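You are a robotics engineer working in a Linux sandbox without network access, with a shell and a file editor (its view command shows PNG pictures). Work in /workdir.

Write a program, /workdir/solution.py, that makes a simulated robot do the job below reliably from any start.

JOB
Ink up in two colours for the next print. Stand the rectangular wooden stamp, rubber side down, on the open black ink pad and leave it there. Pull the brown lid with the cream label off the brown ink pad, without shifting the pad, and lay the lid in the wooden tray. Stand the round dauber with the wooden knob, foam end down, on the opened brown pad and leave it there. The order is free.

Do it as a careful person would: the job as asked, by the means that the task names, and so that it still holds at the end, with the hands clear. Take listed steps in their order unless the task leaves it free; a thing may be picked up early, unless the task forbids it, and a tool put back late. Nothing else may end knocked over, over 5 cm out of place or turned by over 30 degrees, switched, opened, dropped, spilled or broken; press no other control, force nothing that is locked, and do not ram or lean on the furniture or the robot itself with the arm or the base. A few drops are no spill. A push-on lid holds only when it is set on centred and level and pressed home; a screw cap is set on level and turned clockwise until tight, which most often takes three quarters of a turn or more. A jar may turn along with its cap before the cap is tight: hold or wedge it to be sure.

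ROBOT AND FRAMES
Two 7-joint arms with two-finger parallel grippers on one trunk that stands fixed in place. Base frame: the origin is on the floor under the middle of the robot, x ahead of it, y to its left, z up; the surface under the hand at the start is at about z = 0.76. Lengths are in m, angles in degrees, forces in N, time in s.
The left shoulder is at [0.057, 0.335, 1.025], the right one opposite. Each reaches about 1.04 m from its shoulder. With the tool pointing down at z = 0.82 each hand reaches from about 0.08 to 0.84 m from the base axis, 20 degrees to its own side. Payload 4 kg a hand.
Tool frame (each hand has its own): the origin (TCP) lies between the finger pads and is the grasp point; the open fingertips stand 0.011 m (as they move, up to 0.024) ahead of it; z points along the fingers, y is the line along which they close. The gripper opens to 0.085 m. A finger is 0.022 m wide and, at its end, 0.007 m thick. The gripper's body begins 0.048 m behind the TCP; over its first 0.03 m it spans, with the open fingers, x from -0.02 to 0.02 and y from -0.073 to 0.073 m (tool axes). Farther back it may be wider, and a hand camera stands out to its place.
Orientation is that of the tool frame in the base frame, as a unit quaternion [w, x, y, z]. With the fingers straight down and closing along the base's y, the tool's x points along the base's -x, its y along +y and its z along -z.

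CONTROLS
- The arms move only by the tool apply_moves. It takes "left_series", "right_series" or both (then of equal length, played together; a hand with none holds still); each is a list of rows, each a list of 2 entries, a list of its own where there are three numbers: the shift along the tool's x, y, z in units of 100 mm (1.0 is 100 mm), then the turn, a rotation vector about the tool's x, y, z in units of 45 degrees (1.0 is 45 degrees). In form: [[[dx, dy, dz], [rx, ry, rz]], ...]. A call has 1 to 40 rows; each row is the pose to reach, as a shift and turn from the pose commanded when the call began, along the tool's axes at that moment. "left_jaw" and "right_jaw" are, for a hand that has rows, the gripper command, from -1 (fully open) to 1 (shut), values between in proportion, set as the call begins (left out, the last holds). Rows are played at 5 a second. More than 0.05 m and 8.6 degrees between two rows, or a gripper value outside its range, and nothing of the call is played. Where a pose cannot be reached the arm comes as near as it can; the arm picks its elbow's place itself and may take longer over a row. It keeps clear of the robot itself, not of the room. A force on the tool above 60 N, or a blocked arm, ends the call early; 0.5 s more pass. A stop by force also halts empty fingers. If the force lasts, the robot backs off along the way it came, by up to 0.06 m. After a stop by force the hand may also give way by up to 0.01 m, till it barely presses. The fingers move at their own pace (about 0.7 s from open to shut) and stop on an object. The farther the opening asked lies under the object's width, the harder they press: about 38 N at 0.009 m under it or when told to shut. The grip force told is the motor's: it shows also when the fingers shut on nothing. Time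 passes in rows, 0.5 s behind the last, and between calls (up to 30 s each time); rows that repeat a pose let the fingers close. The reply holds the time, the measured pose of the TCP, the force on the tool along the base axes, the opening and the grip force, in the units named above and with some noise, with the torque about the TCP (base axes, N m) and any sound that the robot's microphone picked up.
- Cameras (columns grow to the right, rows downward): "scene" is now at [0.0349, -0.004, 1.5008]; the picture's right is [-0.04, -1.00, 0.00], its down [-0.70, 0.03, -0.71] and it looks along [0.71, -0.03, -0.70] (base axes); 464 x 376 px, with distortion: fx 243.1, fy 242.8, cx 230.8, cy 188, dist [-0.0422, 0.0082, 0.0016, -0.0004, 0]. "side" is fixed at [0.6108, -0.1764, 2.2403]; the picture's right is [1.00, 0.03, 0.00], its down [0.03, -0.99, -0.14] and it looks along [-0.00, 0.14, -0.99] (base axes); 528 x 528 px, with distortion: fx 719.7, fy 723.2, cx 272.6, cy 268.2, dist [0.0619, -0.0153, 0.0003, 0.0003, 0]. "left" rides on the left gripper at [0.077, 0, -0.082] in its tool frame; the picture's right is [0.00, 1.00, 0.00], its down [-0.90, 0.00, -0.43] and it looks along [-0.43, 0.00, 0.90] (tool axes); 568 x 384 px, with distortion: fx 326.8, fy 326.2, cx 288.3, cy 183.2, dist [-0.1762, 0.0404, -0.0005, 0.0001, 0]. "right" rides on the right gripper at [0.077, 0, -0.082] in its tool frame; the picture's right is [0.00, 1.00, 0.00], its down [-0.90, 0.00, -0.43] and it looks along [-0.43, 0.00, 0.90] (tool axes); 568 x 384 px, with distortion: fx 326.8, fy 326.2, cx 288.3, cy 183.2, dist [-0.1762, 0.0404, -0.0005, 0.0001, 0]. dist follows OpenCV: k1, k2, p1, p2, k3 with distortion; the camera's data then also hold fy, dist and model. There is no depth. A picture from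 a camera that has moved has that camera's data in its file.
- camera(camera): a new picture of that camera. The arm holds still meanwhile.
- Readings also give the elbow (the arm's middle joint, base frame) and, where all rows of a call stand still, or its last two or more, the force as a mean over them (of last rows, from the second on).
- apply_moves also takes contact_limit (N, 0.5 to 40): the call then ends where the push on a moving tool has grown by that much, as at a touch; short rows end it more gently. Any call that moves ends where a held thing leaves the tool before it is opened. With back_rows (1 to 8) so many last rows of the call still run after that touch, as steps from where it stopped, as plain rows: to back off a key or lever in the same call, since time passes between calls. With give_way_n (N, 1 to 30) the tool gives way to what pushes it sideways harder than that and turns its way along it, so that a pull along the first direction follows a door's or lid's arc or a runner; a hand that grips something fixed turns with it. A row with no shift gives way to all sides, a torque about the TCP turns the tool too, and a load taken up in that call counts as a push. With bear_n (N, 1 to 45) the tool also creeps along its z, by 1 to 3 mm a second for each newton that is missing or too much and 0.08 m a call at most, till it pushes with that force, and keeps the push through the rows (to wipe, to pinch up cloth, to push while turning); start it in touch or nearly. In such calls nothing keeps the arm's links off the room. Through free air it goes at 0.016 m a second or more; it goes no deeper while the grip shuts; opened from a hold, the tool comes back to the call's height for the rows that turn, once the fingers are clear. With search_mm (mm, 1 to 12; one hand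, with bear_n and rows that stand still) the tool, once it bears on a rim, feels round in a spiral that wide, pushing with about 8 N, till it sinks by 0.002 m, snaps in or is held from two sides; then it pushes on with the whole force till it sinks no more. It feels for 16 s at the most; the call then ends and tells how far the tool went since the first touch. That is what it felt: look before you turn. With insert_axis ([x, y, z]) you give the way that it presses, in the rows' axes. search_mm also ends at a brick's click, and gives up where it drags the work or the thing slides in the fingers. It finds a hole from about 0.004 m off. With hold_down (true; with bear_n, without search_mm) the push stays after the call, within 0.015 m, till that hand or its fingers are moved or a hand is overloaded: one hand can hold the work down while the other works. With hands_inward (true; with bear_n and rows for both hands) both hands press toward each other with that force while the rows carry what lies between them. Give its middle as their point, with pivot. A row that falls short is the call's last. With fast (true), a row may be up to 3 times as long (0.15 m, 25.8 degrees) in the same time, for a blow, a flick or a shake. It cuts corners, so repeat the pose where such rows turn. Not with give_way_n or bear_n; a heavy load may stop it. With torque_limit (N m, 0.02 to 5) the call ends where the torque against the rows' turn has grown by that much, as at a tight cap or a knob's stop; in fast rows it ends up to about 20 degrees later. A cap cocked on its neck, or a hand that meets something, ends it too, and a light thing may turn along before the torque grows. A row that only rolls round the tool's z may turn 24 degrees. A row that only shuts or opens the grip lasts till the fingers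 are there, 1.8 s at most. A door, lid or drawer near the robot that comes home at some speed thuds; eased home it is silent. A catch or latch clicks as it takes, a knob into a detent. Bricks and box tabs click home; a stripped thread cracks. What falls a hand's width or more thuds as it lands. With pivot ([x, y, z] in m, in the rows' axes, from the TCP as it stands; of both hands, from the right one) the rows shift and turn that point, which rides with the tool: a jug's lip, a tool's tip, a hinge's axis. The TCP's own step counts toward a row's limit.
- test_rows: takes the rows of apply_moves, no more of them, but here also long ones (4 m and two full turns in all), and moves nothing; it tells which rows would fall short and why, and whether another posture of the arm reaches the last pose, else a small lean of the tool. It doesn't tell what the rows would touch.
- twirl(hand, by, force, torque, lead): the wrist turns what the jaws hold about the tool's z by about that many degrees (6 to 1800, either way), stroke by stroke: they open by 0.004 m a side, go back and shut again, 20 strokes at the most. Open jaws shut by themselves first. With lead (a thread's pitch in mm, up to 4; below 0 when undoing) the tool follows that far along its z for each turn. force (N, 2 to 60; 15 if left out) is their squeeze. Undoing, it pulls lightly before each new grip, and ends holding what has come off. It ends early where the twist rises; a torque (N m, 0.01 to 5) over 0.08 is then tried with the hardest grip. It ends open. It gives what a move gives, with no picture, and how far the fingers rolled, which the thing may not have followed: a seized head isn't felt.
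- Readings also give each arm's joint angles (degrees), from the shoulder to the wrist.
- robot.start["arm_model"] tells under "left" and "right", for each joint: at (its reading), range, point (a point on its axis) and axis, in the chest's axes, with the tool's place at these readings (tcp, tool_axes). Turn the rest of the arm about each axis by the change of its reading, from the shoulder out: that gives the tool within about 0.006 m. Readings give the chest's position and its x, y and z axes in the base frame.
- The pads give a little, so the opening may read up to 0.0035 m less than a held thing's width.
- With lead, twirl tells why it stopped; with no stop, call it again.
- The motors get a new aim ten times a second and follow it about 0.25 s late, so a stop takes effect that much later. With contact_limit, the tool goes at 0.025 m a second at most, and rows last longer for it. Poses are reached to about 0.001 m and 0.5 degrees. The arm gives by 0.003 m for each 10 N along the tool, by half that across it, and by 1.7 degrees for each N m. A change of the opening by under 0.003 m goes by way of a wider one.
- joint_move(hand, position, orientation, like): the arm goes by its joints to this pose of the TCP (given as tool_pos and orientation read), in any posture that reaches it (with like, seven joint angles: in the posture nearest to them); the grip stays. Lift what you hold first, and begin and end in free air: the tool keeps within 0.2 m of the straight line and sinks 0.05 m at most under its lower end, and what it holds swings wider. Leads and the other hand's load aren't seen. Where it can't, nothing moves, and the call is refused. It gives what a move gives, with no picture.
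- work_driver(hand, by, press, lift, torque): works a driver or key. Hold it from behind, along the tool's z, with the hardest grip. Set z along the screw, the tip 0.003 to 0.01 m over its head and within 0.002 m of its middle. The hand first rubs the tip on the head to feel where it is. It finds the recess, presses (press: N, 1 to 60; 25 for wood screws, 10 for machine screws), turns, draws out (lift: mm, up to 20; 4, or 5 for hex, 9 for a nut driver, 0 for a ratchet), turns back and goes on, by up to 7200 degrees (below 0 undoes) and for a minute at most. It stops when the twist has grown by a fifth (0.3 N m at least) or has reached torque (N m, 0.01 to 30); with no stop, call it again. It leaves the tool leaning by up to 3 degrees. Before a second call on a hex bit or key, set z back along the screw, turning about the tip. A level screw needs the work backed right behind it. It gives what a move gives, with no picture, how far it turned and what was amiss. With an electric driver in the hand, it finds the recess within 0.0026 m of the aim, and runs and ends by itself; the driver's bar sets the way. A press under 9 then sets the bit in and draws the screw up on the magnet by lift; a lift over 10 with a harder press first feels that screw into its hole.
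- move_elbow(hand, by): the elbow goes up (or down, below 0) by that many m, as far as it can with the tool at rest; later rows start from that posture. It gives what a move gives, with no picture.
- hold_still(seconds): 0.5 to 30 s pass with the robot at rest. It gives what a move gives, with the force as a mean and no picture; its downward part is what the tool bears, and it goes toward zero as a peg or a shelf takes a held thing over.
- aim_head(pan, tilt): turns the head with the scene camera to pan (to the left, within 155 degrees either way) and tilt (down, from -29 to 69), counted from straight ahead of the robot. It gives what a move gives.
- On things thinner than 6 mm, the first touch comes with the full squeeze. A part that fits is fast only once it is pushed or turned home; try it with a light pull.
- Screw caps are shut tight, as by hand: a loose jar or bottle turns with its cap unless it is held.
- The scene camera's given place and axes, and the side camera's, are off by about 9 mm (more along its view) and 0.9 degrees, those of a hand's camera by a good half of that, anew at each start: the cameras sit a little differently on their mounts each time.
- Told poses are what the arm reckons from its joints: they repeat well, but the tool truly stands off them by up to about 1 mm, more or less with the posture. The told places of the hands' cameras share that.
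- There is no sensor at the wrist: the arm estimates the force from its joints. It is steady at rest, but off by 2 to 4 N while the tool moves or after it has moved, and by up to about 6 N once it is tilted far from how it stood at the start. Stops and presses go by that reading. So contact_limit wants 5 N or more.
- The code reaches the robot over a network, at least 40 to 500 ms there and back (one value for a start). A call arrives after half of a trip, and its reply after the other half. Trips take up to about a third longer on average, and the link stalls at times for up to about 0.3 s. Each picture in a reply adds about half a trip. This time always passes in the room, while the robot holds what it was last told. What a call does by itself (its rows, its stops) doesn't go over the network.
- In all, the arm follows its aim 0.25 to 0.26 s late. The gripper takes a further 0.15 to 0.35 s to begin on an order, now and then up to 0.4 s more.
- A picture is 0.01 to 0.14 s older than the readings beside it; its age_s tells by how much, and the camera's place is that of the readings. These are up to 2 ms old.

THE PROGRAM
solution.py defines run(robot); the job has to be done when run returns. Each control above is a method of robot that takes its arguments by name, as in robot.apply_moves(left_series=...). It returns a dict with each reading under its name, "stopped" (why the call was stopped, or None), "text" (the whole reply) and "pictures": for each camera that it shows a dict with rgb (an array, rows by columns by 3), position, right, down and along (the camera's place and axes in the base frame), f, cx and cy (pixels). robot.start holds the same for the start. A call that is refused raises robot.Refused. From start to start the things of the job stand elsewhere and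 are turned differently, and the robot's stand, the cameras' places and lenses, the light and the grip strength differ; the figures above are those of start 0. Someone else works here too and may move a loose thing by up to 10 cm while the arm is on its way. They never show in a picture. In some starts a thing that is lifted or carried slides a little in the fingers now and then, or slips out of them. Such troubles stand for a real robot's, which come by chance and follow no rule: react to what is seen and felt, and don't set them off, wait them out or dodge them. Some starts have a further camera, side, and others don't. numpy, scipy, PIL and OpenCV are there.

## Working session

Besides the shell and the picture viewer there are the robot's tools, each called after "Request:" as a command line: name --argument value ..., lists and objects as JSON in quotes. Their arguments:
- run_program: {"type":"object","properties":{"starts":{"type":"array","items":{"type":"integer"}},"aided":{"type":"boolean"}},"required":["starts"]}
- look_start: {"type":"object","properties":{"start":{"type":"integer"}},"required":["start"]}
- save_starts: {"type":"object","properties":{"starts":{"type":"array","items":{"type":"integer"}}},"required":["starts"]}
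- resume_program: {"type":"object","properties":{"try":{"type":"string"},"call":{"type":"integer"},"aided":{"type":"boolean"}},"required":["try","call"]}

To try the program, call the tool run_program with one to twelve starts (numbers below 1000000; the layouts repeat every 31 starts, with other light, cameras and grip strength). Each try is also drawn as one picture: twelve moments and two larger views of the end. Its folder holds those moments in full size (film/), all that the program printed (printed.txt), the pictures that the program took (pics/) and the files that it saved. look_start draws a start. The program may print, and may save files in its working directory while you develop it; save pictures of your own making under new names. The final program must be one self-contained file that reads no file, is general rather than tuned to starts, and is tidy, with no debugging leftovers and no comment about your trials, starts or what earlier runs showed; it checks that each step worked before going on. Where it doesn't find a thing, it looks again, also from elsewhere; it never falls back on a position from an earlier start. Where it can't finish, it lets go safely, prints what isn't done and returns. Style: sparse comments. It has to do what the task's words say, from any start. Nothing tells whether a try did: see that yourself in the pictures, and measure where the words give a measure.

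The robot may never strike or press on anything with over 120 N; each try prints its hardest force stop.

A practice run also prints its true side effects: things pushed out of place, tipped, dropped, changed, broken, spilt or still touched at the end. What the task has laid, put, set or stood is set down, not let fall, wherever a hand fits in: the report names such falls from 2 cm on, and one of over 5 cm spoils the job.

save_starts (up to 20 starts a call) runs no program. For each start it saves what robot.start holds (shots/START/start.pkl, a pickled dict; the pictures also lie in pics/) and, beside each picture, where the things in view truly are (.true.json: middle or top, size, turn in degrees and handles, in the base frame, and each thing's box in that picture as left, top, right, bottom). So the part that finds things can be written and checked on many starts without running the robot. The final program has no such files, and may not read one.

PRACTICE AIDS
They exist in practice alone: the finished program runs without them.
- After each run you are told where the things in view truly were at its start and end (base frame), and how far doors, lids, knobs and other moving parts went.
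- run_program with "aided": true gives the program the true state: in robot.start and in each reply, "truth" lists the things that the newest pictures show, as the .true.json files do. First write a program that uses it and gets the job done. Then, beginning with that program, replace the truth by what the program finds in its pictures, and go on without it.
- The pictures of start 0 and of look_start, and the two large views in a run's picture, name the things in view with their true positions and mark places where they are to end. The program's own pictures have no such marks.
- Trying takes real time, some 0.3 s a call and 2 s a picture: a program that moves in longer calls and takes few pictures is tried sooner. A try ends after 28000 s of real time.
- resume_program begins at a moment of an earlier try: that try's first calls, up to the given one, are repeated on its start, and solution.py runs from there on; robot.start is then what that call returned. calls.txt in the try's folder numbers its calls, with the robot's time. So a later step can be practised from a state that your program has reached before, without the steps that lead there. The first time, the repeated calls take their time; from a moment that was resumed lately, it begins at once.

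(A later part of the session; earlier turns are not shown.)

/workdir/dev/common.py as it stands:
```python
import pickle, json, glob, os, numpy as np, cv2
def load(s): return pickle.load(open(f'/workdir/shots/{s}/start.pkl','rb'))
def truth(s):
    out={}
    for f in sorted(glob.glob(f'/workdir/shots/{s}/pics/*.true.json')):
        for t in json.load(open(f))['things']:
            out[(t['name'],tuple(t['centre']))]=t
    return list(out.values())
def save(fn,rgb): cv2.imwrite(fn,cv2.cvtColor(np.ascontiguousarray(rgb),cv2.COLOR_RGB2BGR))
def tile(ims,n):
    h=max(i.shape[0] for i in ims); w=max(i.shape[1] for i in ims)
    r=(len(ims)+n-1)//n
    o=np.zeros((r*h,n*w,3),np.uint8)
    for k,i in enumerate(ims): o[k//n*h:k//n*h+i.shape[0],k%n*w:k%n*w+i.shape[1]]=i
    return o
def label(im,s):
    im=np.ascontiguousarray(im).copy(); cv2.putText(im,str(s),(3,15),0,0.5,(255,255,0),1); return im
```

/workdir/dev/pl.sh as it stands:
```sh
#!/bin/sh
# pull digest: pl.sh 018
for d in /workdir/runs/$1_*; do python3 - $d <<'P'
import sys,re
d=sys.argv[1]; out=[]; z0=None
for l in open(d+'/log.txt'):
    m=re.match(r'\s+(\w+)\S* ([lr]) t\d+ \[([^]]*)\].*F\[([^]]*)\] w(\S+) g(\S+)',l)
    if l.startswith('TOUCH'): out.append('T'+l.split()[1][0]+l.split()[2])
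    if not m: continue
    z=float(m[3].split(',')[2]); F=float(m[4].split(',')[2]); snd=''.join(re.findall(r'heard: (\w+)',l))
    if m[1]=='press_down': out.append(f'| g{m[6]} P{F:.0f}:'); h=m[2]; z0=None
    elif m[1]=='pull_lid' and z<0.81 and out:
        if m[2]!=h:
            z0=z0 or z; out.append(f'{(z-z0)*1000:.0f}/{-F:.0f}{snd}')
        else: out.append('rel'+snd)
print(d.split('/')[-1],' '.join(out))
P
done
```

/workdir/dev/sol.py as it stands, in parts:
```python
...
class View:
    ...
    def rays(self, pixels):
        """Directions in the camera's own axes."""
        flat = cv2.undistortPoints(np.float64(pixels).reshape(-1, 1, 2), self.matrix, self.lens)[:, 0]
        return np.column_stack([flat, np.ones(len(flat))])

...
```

Request:
run_program --starts '[17,27,28,29,30,104,126,135]'

```text
start 17: the program ran to its end; ended at 265 s after 160 calls; force stops 0; side effects: none; picture: runs/024_start17/film.png
truly, at the start (base frame, m): wooden stamp middle [0.715, 0.183, 0.776], turned -90.0 degrees; black ink pad middle [0.759, -0.009, 0.771], turned -74.0 degrees; sepia ink pad middle [0.49, 0.0, 0.768], turned 0.0 degrees; tray for finished cards middle [0.474, 0.177, 0.772], turned 131.0 degrees; ink dauber middle [0.541, -0.289, 0.795], turned 87.0 degrees; ink pad lid middle [0.49, 0.0, 0.775], turned 0.0 degrees; ink pad lid middle [0.714, -0.128, 0.766], turned -4.0 degrees; square acrylic block middle [0.652, -0.022, 0.77], turned -77.0 degrees; white tag middle [0.64, -0.46, 0.76], turned -96.0 degrees; long lettering stamp middle [0.652, -0.022, 0.764], turned 103.0 degrees; heat tool switch middle [0.76, -0.471, 0.82], slid to 0.0 (shut 0.0, open 0.012); manila tag middle [0.635, 0.955, 0.76], turned -82.0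 degrees; long acrylic block middle [0.82, -0.25, 0.765], turned -6.0 degrees; heat tool middle [0.76, -0.458, 0.788], turned -90.0 degrees
truly, at the end (base frame, m): wooden stamp middle [0.758, -0.011, 0.792], turned -74.0 degrees; black ink pad middle [0.759, -0.01, 0.771], turned -74.0 degrees; sepia ink pad middle [0.491, 0.0, 0.768], turned 0.0 degrees; tray for finished cards middle [0.474, 0.177, 0.772], turned 131.0 degrees; ink dauber middle [0.491, 0.0, 0.812], turned 132.0 degrees; white tag middle [0.64, -0.46, 0.76], turned -96.0 degrees; ink pad lid middle [0.473, 0.176, 0.771], turned -49.0 degrees; heat tool switch middle [0.76, -0.471, 0.82], slid to 0.0 (shut 0.0, open 0.012); heat tool cord middle [0.562, -0.646, 0.765]; kraft backing card middle [0.635, -0.6, 0.76], turned -86.0 degrees; heat tool middle [0.76, -0.458, 0.788], turned -90.0 degrees; pink ledger card middle [0.716, 0.183, 0.763], turned -82.0 degrees; scrap paper sheet middle [0.756, 0.222, 0.763], its own corners [[0.622, 0.369, 0.763], [0.665, 0.046, 0.763], [0.889, 0.076, 0.763], [0.846, 0.399, 0.763]], 100% lying open; heat tool plug middle [0.795, -0.673, 0.835], turned 180.0 degrees
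truly, parts that move: heat tool switch slides from 0 (shut) to 12 (open) mm: 0 at the start, 0 to 0 on the way, 0 at the end
All three steps are done.

start 27: the program ran to its end; ended at 269 s after 163 calls; force stops 0; side effects: none; picture: runs/024_start27/film.png
truly, at the start (base frame, m): wooden stamp middle [0.815, 0.133, 0.776], turned -90.0 degrees; black ink pad middle [0.859, -0.059, 0.771], turned -74.0 degrees; sepia ink pad middle [0.59, -0.05, 0.768], turned 0.0 degrees; tray for finished cards middle [0.576, 0.368, 0.772], turned -19.0 degrees; ink dauber middle [0.452, -0.278, 0.795], turned -84.0 degrees; ink pad lid middle [0.59, -0.05, 0.775], turned 0.0 degrees; pink ledger card middle [0.815, 0.133, 0.763], turned -82.0 degrees; square acrylic block middle [0.752, -0.072, 0.77], turned -77.0 degrees; long lettering stamp middle [0.752, -0.072, 0.764], turned 103.0 degrees; scrap paper sheet middle [0.856, 0.172, 0.763], its own corners [[0.722, 0.319, 0.763], [0.765, -0.004, 0.763], [0.989, 0.026, 0.763], [0.946, 0.349, 0.763]], 100% lying open; ink pad lid middle [0.814, -0.178, 0.766], turned -4.0 degrees
truly, at the end (base frame, m): wooden stamp middle [0.858, -0.061, 0.792], turned -73.0 degrees; black ink pad middle [0.86, -0.059, 0.771], turned -74.0 degrees; sepia ink pad middle [0.589, -0.048, 0.768], turned 0.0 degrees; tray for finished cards middle [0.576, 0.368, 0.772], turned -19.0 degrees; ink dauber middle [0.588, -0.049, 0.812], turned -69.0 degrees; ink pad lid middle [0.575, 0.367, 0.771], turned -19.0 degrees; white tag middle [0.74, -0.51, 0.76], turned -96.0 degrees; heat tool cord middle [0.662, -0.696, 0.765]; kraft backing card middle [0.735, -0.65, 0.76], turned -86.0 degrees
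All three steps are done.

start 28: the program ran to its end; ended at 295 s after 160 calls; force stops 0; side effects: none; picture: runs/024_start28/film.png
truly, at the start (base frame, m): wooden stamp middle [0.716, 0.233, 0.776], turned -90.0 degrees; black ink pad middle [0.759, 0.041, 0.771], turned -74.0 degrees; sepia ink pad middle [0.49, 0.05, 0.768], turned 0.0 degrees; tray for finished cards middle [0.455, 0.278, 0.772], turned 87.0 degrees; ink dauber middle [0.575, -0.298, 0.795], turned 56.0 degrees; white tag middle [0.64, -0.41, 0.76], turned -96.0 degrees; ink pad lid middle [0.714, -0.078, 0.766], turned -4.0 degrees; ink pad lid middle [0.49, 0.05, 0.775], turned 0.0 degrees; square acrylic block middle [0.652, 0.028, 0.77], turned -77.0 degrees; heat tool switch middle [0.76, -0.421, 0.82], slid to 0.0 (shut 0.0, open 0.012); long lettering stamp middle [0.652, 0.028, 0.764], turned 103.0 degrees; heat tool middle [0.76, -0.408, 0.788], turned -90.0 degrees; long acrylic block middle [0.82, -0.2, 0.765], turned -6.0 degrees; kraft backing card middle [0.635, -0.55, 0.76], turned -86.0 degrees
truly, at the end (base frame, m): wooden stamp middle [0.759, 0.04, 0.792], turned -74.0 degrees; black ink pad middle [0.76, 0.041, 0.771], turned -74.0 degrees; sepia ink pad middle [0.49, 0.05, 0.768], turned 0.0 degrees; tray for finished cards middle [0.455, 0.278, 0.772], turned 87.0 degrees; ink dauber middle [0.489, 0.05, 0.812], turned 86.0 degrees; ink pad lid middle [0.456, 0.276, 0.771], turned -3.0 degrees; white tag middle [0.64, -0.41, 0.76], turned -96.0 degrees; heat tool cord middle [0.562, -0.596, 0.765]; kraft backing card middle [0.635, -0.55, 0.76], turned -86.0 degrees; heat tool switch middle [0.76, -0.421, 0.82], slid to 0.0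 (shut 0.0, open 0.012); heat tool middle [0.76, -0.408, 0.788], turned -90.0 degrees; pink ledger card middle [0.715, 0.233, 0.763], turned -82.0 degrees; scrap paper sheet middle [0.756, 0.272, 0.763], its own corners [[0.622, 0.419, 0.763], [0.665, 0.096, 0.763], [0.889, 0.126, 0.763], [0.846, 0.449, 0.763]], 100% lying open; heat tool plug middle [0.795, -0.623, 0.835], turned 180.0 degrees; 11 Janvier 1896 date stamp middle [0.844, 0.484, 0.769], turned -80.0 degrees
truly, parts that move: heat tool switch slides from 0 (shut) to 12 (open) mm: 0 at the start, 0 to 0 on the way, 0 at the end
All three steps are done.

start 29: the program ran to its end; ended at 292 s after 160 calls; force stops 0; side effects: none; picture: runs/024_start29/film.png
truly, at the start (base frame, m): wooden stamp middle [0.766, 0.233, 0.776], turned -90.0 degrees; black ink pad middle [0.809, 0.041, 0.771], turned -74.0 degrees; sepia ink pad middle [0.54, 0.05, 0.768], turned 0.0 degrees; tray for finished cards middle [0.492, 0.378, 0.772], turned 127.0 degrees; ink dauber middle [0.559, -0.128, 0.795], turned 123.0 degrees; pink ledger card middle [0.766, 0.233, 0.763], turned -82.0 degrees; ink pad lid middle [0.54, 0.05, 0.775], turned 0.0 degrees; scrap paper sheet middle [0.806, 0.272, 0.763], its own corners [[0.672, 0.419, 0.763], [0.715, 0.096, 0.763], [0.939, 0.126, 0.763], [0.896, 0.449, 0.763]], 100% lying open; square acrylic block middle [0.702, 0.028, 0.77], turned -77.0 degrees; long lettering stamp middle [0.702, 0.028, 0.764], turned 103.0 degrees; craft mat middle [0.899, 0.266, 0.761], turned -90.0 degrees; 11 Janvier 1896 date stamp middle [0.894, 0.484, 0.769], turned -80.0 degrees
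truly, at the end (base frame, m): wooden stamp middle [0.809, 0.04, 0.792], turned -74.0 degrees; black ink pad middle [0.81, 0.04, 0.771], turned -74.0 degrees; sepia ink pad middle [0.539, 0.05, 0.768], turned 0.0 degrees; tray for finished cards middle [0.492, 0.378, 0.772], turned 127.0 degrees; ink dauber middle [0.537, 0.048, 0.812], turned 139.0 degrees; ink pad lid middle [0.492, 0.377, 0.771], turned 37.0 degrees; white tag middle [0.69, -0.41, 0.76], turned -96.0 degrees; heat tool cord middle [0.612, -0.596, 0.765]; kraft backing card middle [0.685, -0.55, 0.76], turned -86.0 degrees; heat tool switch middle [0.81, -0.421, 0.82], slid to 0.0 (shut 0.0, open 0.012); heat tool middle [0.81, -0.408, 0.788], turned -90.0 degrees; pink ledger card middle [0.765, 0.234, 0.763], turned -82.0 degrees; scrap paper sheet middle [0.806, 0.272, 0.763], its own corners [[0.672, 0.419, 0.763], [0.715, 0.096, 0.763], [0.939, 0.126, 0.763], [0.896, 0.449, 0.763]], 100% lying open
truly, parts that move: heat tool switch slides from 0 (shut) to 12 (open) mm: 0 at the start, 0 to 0 on the way, 0 at the end
All three steps are done.

start 30: the program ran to its end; ended at 299 s after 165 calls; force stops 0; side effects: none; picture: runs/024_start30/film.png
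truly, at the start (base frame, m): wooden stamp middle [0.765, 0.133, 0.776], turned -90.0 degrees; black ink pad middle [0.809, -0.059, 0.771], turned -74.0 degrees; sepia ink pad middle [0.54, -0.05, 0.768], turned 0.0 degrees; tray for finished cards middle [0.496, 0.178, 0.772], turned -14.0 degrees; ink dauber middle [0.539, -0.149, 0.795], turned 93.0 degrees; white tag middle [0.69, -0.51, 0.76], turned -96.0 degrees; ink pad lid middle [0.54, -0.05, 0.775], turned 0.0 degrees; ink pad lid middle [0.764, -0.178, 0.766], turned -4.0 degrees; square acrylic block middle [0.702, -0.072, 0.77], turned -77.0 degrees; long lettering stamp middle [0.702, -0.072, 0.764], turned 103.0 degrees; heat tool middle [0.81, -0.508, 0.788], turned -90.0 degrees; long acrylic block middle [0.87, -0.3, 0.765], turned -6.0 degrees; kraft backing card middle [0.685, -0.65, 0.76], turned -86.0 degrees; heat tool cord middle [0.612, -0.696, 0.765]; grey pear stamp middle [0.89, -0.145, 0.765], turned -90.0 degrees
truly, at the end (base frame, m): wooden stamp middle [0.81, -0.059, 0.792], turned -73.0 degrees; black ink pad middle [0.809, -0.06, 0.771], turned -73.0 degrees; sepia ink pad middle [0.539, -0.051, 0.768], turned 0.0 degrees; tray for finished cards middle [0.496, 0.178, 0.772], turned -14.0 degrees; ink dauber middle [0.54, -0.054, 0.812], turned 107.0 degrees; ink pad lid middle [0.495, 0.179, 0.771], turned -14.0 degrees; white tag middle [0.69, -0.51, 0.76], turned -96.0 degrees; heat tool cord middle [0.612, -0.696, 0.765]; kraft backing card middle [0.685, -0.65, 0.76], turned -86.0 degrees; heat tool middle [0.81, -0.508, 0.788], turned -90.0 degrees; ink pad lid middle [0.764, -0.178, 0.766], turned -4.0 degrees
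All three steps are done.

start 104: the program ran to its end; ended at 312 s after 182 calls; force stops 0; side effects: none; picture: runs/024_start104/film.png
truly, at the start (base frame, m): wooden stamp middle [0.765, 0.183, 0.776], turned -90.0 degrees; black ink pad middle [0.809, -0.009, 0.771], turned -74.0 degrees; sepia ink pad middle [0.54, 0.0, 0.768], turned 0.0 degrees; tray for finished cards middle [0.515, 0.177, 0.772], turned 48.0 degrees; ink dauber middle [0.535, -0.362, 0.795], turned 47.0 degrees; ink pad lid middle [0.54, 0.0, 0.775], turned 0.0 degrees; square acrylic block middle [0.702, -0.022, 0.77], turned -77.0 degrees; long lettering stamp middle [0.702, -0.022, 0.764], turned 103.0 degrees; pink ledger card middle [0.766, 0.183, 0.763], turned -82.0 degrees; scrap paper sheet middle [0.806, 0.222, 0.763], its own corners [[0.672, 0.369, 0.763], [0.715, 0.046, 0.763], [0.939, 0.076, 0.763], [0.896, 0.399, 0.763]], 100% lying open; ink pad lid middle [0.764, -0.128, 0.766], turned -4.0 degrees; white tag middle [0.69, -0.46, 0.76], turned -96.0 degrees
truly, at the end (base frame, m): wooden stamp middle [0.81, -0.009, 0.792], turned -73.0 degrees; black ink pad middle [0.809, -0.009, 0.771], turned -74.0 degrees; sepia ink pad middle [0.539, 0.0, 0.768], turned 0.0 degrees; tray for finished cards middle [0.515, 0.202, 0.772], turned 48.0 degrees; ink dauber middle [0.538, -0.001, 0.812], turned 78.0 degrees; ink pad lid middle [0.514, 0.201, 0.771], turned -42.0 degrees; white tag middle [0.69, -0.46, 0.76], turned -96.0 degrees; heat tool cord middle [0.612, -0.646, 0.765]; kraft backing card middle [0.685, -0.6, 0.76], turned -86.0 degrees; heat tool middle [0.81, -0.458, 0.788], turned -90.0 degrees
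All three steps are done.

start 126: the program ran to its end; ended at 283 s after 172 calls; force stops 0; side effects: none; picture: runs/024_start126/film.png
truly, at the start (base frame, m): wooden stamp middle [0.816, 0.133, 0.776], turned -90.0 degrees; black ink pad middle [0.872, -0.062, 0.771], turned -97.0 degrees; sepia ink pad middle [0.59, -0.05, 0.768], turned 0.0 degrees; tray for finished cards middle [0.517, 0.241, 0.772], turned -128.0 degrees; ink dauber middle [0.715, -0.396, 0.795], turned 92.0 degrees; ink pad lid middle [0.59, -0.05, 0.775], turned 0.0 degrees; square acrylic block middle [0.752, -0.072, 0.77], turned -77.0 degrees; long lettering stamp middle [0.752, -0.072, 0.764], turned 103.0 degrees
truly, at the end (base frame, m): wooden stamp middle [0.872, -0.062, 0.792], turned -97.0 degrees; black ink pad middle [0.872, -0.062, 0.771], turned -97.0 degrees; sepia ink pad middle [0.59, -0.05, 0.768], turned 0.0 degrees; tray for finished cards middle [0.517, 0.241, 0.772], turned -128.0 degrees; ink dauber middle [0.588, -0.05, 0.812], turned 123.0 degrees; ink pad lid middle [0.516, 0.24, 0.771], turned -38.0 degrees; white tag middle [0.74, -0.51, 0.76], turned -96.0 degrees; heat tool cord middle [0.662, -0.696, 0.765]; kraft backing card middle [0.735, -0.65, 0.76], turned -86.0 degrees; heat tool switch middle [0.86, -0.521, 0.82], slid to 0.0 (shut 0.0, open 0.012)
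truly, parts that move: heat tool switch slides from 0 (shut) to 12 (open) mm: 0 at the start, 0 to 0 on the way, 0 at the end
All three steps are done.

start 135: the program ran to its end; ended at 334 s after 179 calls; force stops 0; side effects: none; picture: runs/024_start135/film.png
truly, at the start (base frame, m): wooden stamp middle [0.765, 0.183, 0.776], turned -90.0 degrees; black ink pad middle [0.809, -0.009, 0.771], turned -74.0 degrees; sepia ink pad middle [0.54, 0.0, 0.768], turned 0.0 degrees; tray for finished cards middle [0.515, 0.177, 0.772], turned 48.0 degrees; ink dauber middle [0.535, -0.362, 0.795], turned 47.0 degrees; ink pad lid middle [0.54, 0.0, 0.775], turned 0.0 degrees; ink pad lid middle [0.764, -0.128, 0.766], turned -4.0 degrees; square acrylic block middle [0.702, -0.022, 0.77], turned -77.0 degrees; long lettering stamp middle [0.702, -0.022, 0.764], turned 103.0 degrees; white tag middle [0.69, -0.46, 0.76], turned -96.0 degrees; heat tool switch middle [0.81, -0.471, 0.82], slid to 0.0 (shut 0.0, open 0.012)
truly, at the end (base frame, m): wooden stamp middle [0.809, -0.01, 0.792], turned -73.0 degrees; black ink pad middle [0.809, -0.01, 0.771], turned -74.0 degrees; sepia ink pad middle [0.54, 0.001, 0.768], turned 0.0 degrees; tray for finished cards middle [0.514, 0.251, 0.772], turned 46.0 degrees; ink dauber middle [0.539, 0.0, 0.812], turned 77.0 degrees; ink pad lid middle [0.514, 0.25, 0.771], turned -44.0 degrees; white tag middle [0.69, -0.46, 0.76], turned -96.0 degrees; heat tool cord middle [0.612, -0.646, 0.765]; kraft backing card middle [0.685, -0.6, 0.76], turned -86.0 degrees; heat tool switch middle [0.81, -0.471, 0.82], slid to 0.0 (shut 0.0, open 0.012); heat tool middle [0.81, -0.458, 0.788], turned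 -90.0 degrees
truly, parts that move: heat tool switch slides from 0 (shut) to 12 (open) mm: 0 at the start, 0 to 0 on the way, 0 at the end
lid: the fingers did not close on the tray
All three steps are done.
```

```bash
cd /workdir/dev; ./pl.sh 024; python3 slips.py 024; grep -nE "tray|GRIP|PRINT" ../runs/024_start135/log.txt | sed 's/np.float64//g' | cut -c1-170 | head -40; grep -nE "black pad" ../runs/024_start126/log.txt | cut -c1-170
```

```text
024_start104 Ts-0.2 | g13.0 P26: 0/4 3/7pop 5/10 8/9 rel Tl-0.7 Td3.6
024_start126 Ts0.3 | g17.1 P26: 0/2 0/5pop 2/8 3/10 6/10 rel Tl-0.3 Td3.5
024_start135 Ts-0.7 | g11.1 P26: 0/3 1/7 6/6pop rel Tl-0.7 Td4.7
024_start17 Ts-0.4 | g14.4 P27: 0/5 2/7pop 3/9 8/9 rel Tl-0.7 Td2.5
024_start27 Ts0.6 | g13.3 P27: 0/2 0/6 4/7pop 9/6 rel Tl-0.3 Td2.8
024_start28 Ts-1.0 | g13.8 P27: 0/6 2/9pop 5/10 8/10 rel Tl-0.8 Td2.7
024_start29 Ts-0.1 | g11.4 P27: 0/5 5/2 6/8pop 11/6 rel Tl-0.6 Td2.6
024_start30 Ts0.1 | g11.7 P26: 0/6 3/8pop 7/7 rel Tl-0.8 Td5.1
36:SPOT 13 tray True [0.515, 0.1771, 0.76] y47.5 l0.0 [0.99] prepare<work<run
58:GRIP stamp left [0.0, 0.0, 0.0317] y90.0 l145.0 [0.065, 0.085, 0.667]
85:SPOT 24 tray True [0.5146, 0.1765, 0.76] y47.6 l0.0 [0.99] look_close<locate<place
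87:SPOT 25 tray True [0.5144, 0.1766, 0.76] y47.6 l0.0 [1.0] look_close<locate<make_room
89:SPOT 26 tray True [0.5147, 0.1778, 0.76] y47.6 l0.0 [0.83] confirm<take<shift
93:PRINT lid: the fingers did not close on the tray
101:SPOT 28 tray True [0.514, 0.2515, 0.76] y45.5 l0.0 [0.0, 0.98] look_close<locate<place
103:SPOT 29 tray True [0.5137, 0.2511, 0.76] y45.6 l0.0 [1.0] look_close<locate<place
115:GRIP hold right [-0.025, 0.0, 0.0194] y0.0 l120.0 [0.068, 0.079, 0.165]
122:GRIP lid left [0.009, 0.0, 0.0195] y0.0 l180.0 [0.068, 0.079, 0.143]
134:SPOT 34 tray True [0.5137, 0.2511, 0.76] y45.6 l0.0 [0.77, 0.24, 0.0, 0.39, 0.0, 0.0] target_is_there<deliver<place
151:SPOT 36 tray True [0.5137, 0.2512, 0.76] y45.7 l0.0 [0.95] is_placed<see_to<work
165:GRIP dauber right [0.0, 0.0, 0.0633] y0.0 l180.0 [0.025, 0.055, 0.0]
191:SPOT 45 tray True [0.5136, 0.2513, 0.76] y45.7 l0.0 [0.92] is_placed<see_to<work
198:PRINT All three steps are done.
31:SPOT 12 black pad False None [0.14, 0.29, 0.03, 0.0, 0.0] prepare<work<run
37:SPOT 13 black pad False None [0.09, 0.21, 0.0, 0.0, 0.0] prepare<work<run
42:SPOT 14 black pad False None [0.26, 0.14, 0.12, 0.0, 0.0] prepare<work<run
46:SPOT 15 black pad True [0.863, -0.0653, 0.762] y-97.2 l0.0 [0.71, 0.12, 0.2, 0.12, 0.19] prepare<work<run
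59:SPOT 19 black pad True [0.8718, -0.0625, 0.762] y-97.5 l0.0 [1.0] look_close<locate<place
70:SPOT 22 black pad True [0.8718, -0.0625, 0.762] y-97.5 l0.0 [0.72, 0.64, 0.22, 0.2, 0.26] target_is_there<deliver<place
86:SPOT 24 black pad True [0.8706, -0.0625, 0.762] y-97.2 l0.0 [0.9] is_placed<see_to<work
179:SPOT 41 black pad True [0.8708, -0.0627, 0.762] y-97.2 l0.0 [0.91] is_placed<see_to<work
```

View /workdir/runs/024_start135/film.png

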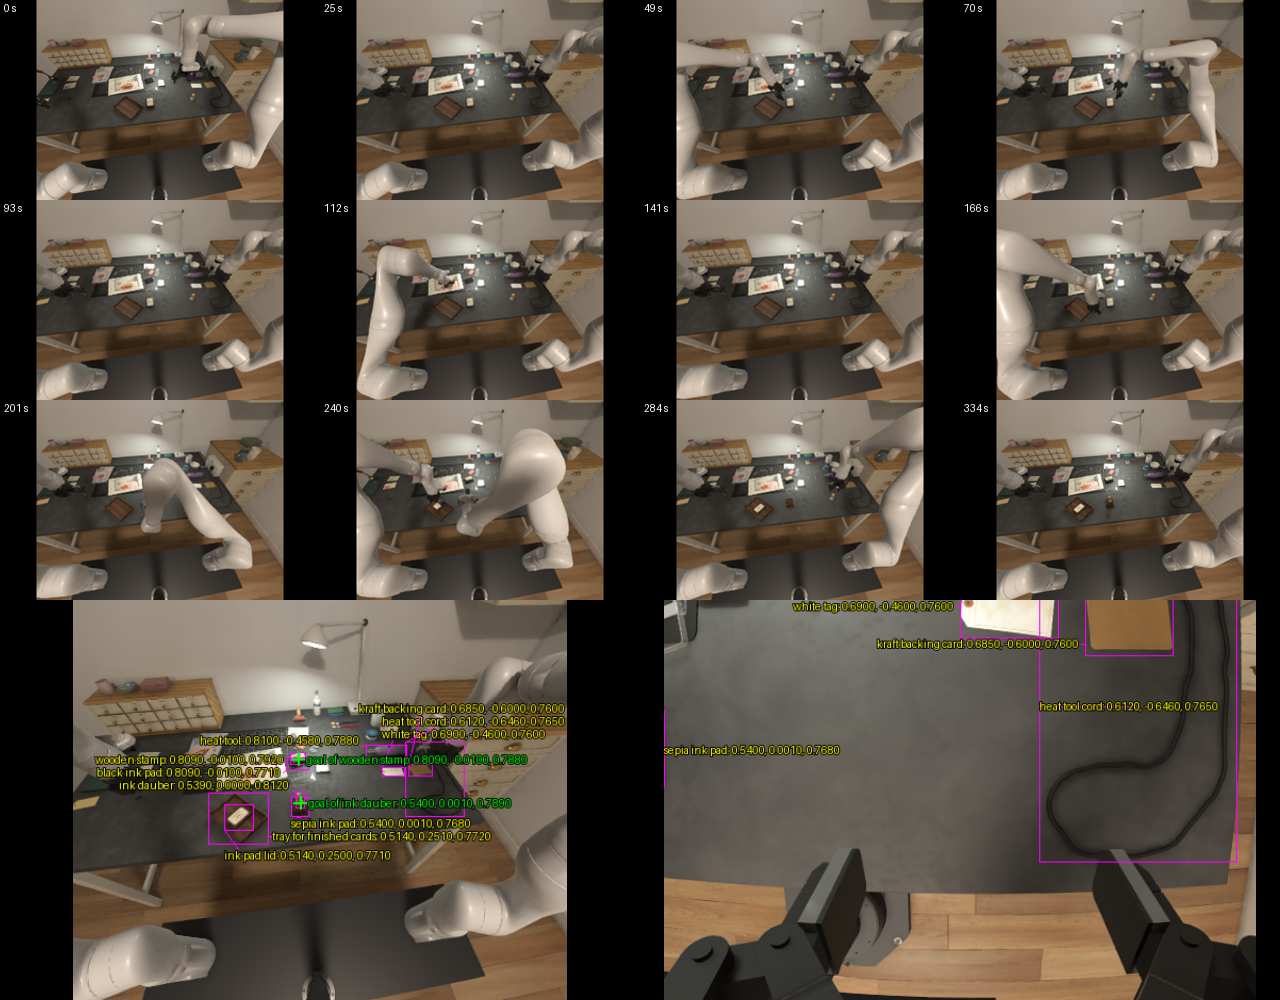

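```bash
cd /workdir/dev; sed -n 84,103p ../runs/024_start135/log.txt | sed -E 's/np.float64//g; s/q\[[^]]*\]//' | cut -c1-200; python3 rp.py 3 0.8 024_start135:26,27,28 024_start126:13,14,15; ls ../runs/024_start135 | grep -v pkl; cat ../runs/024_start135/printed.txt
```

```text
  travel<look_at<look_close l t155 [0.4501, 0.2, 0.967] y-19 t25 F[0.0, 2.1, 0.1] w0.0853 g0.1   
SPOT 24 tray True [0.5146, 0.1765, 0.76] y47.6 l0.0 [0.99] look_close<locate<place
  travel<look_at<look_close l t158 [0.4501, 0.1987, 0.9661] y-19 t25 F[0.2, 2.3, 0.1] w0.0853 g0.1   
SPOT 25 tray True [0.5144, 0.1766, 0.76] y47.6 l0.0 [1.0] look_close<locate<make_room
  travel<take<shift l t162 [0.4493, 0.1044, 0.8487] y-42 t0 F[0.8, 1.2, -0.3] w0.03 g0.0   
SPOT 26 tray True [0.5147, 0.1778, 0.76] y47.6 l0.0 [0.83] confirm<take<shift
  reach_round<take<shift l t164 [0.4499, 0.1067, 0.8282] y-42 t0 F[0.0, 0.2, -0.2] w0.03 g0.0   
  lower<reach_round<take l t166 [0.4493, 0.1056, 0.7933] y-42 t0 F[0.0, 0.2, 0.1] w0.03 g0.0   
  set_width<take<shift l t169 [0.4494, 0.1056, 0.7933] y-42 t0 F[0.1, 0.4, 0.0] w0.0 g34.0   
PRINT lid: the fingers did not close on the tray
  set_width<withdraw<see_to l t171 [0.4493, 0.1056, 0.7933] y-42 t0 F[0.1, 0.5, -0.2] w0.012 g0.0   
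  withdraw<see_to<work l t173 [0.4493, 0.1058, 0.9298] y-42 t0 F[1.8, 0.5, -0.6] w0.012 g0.1   
  travel<park<withdraw l t178 [0.4798, 0.4203, 1.0193] y0 t20 F[-0.7, 0.6, -1.2] w0.0853 g0.1   
  travel<look_at<look_close l t181 [0.4914, 0.0329, 0.874] y-35 t25 F[-0.5, 0.7, 0.2] w0.0853 g0.1   
SPOT 27 lid True [0.5398, 0.0001, 0.7681] y-0.2 l0.0 [1.0, 1.0] look_close<locate<is_placed
PLACED lid False [-0.1143, -0.1383, 0.0081] y-47.9 l0.0
  travel<look_at<look_close l t184 [0.4496, 0.2002, 0.9661] y-19 t25 F[0.6, 0.3, -0.2] w0.0853 g0.0   
SPOT 28 tray True [0.514, 0.2515, 0.76] y45.5 l0.0 [0.0, 0.98] look_close<locate<place
  travel<look_at<look_close l t187 [0.4471, 0.2647, 0.9669] y-10 t25 F[0.3, 0.4, -0.2] w0.0853 g0.0   
SPOT 29 tray True [0.5137, 0.2511, 0.76] y45.6 l0.0 [1.0] look_close<locate<place
calls.txt
film
film.png
log.txt
pics
printed.txt
solution.py
lid: the fingers did not close on the tray
All three steps are done.
```

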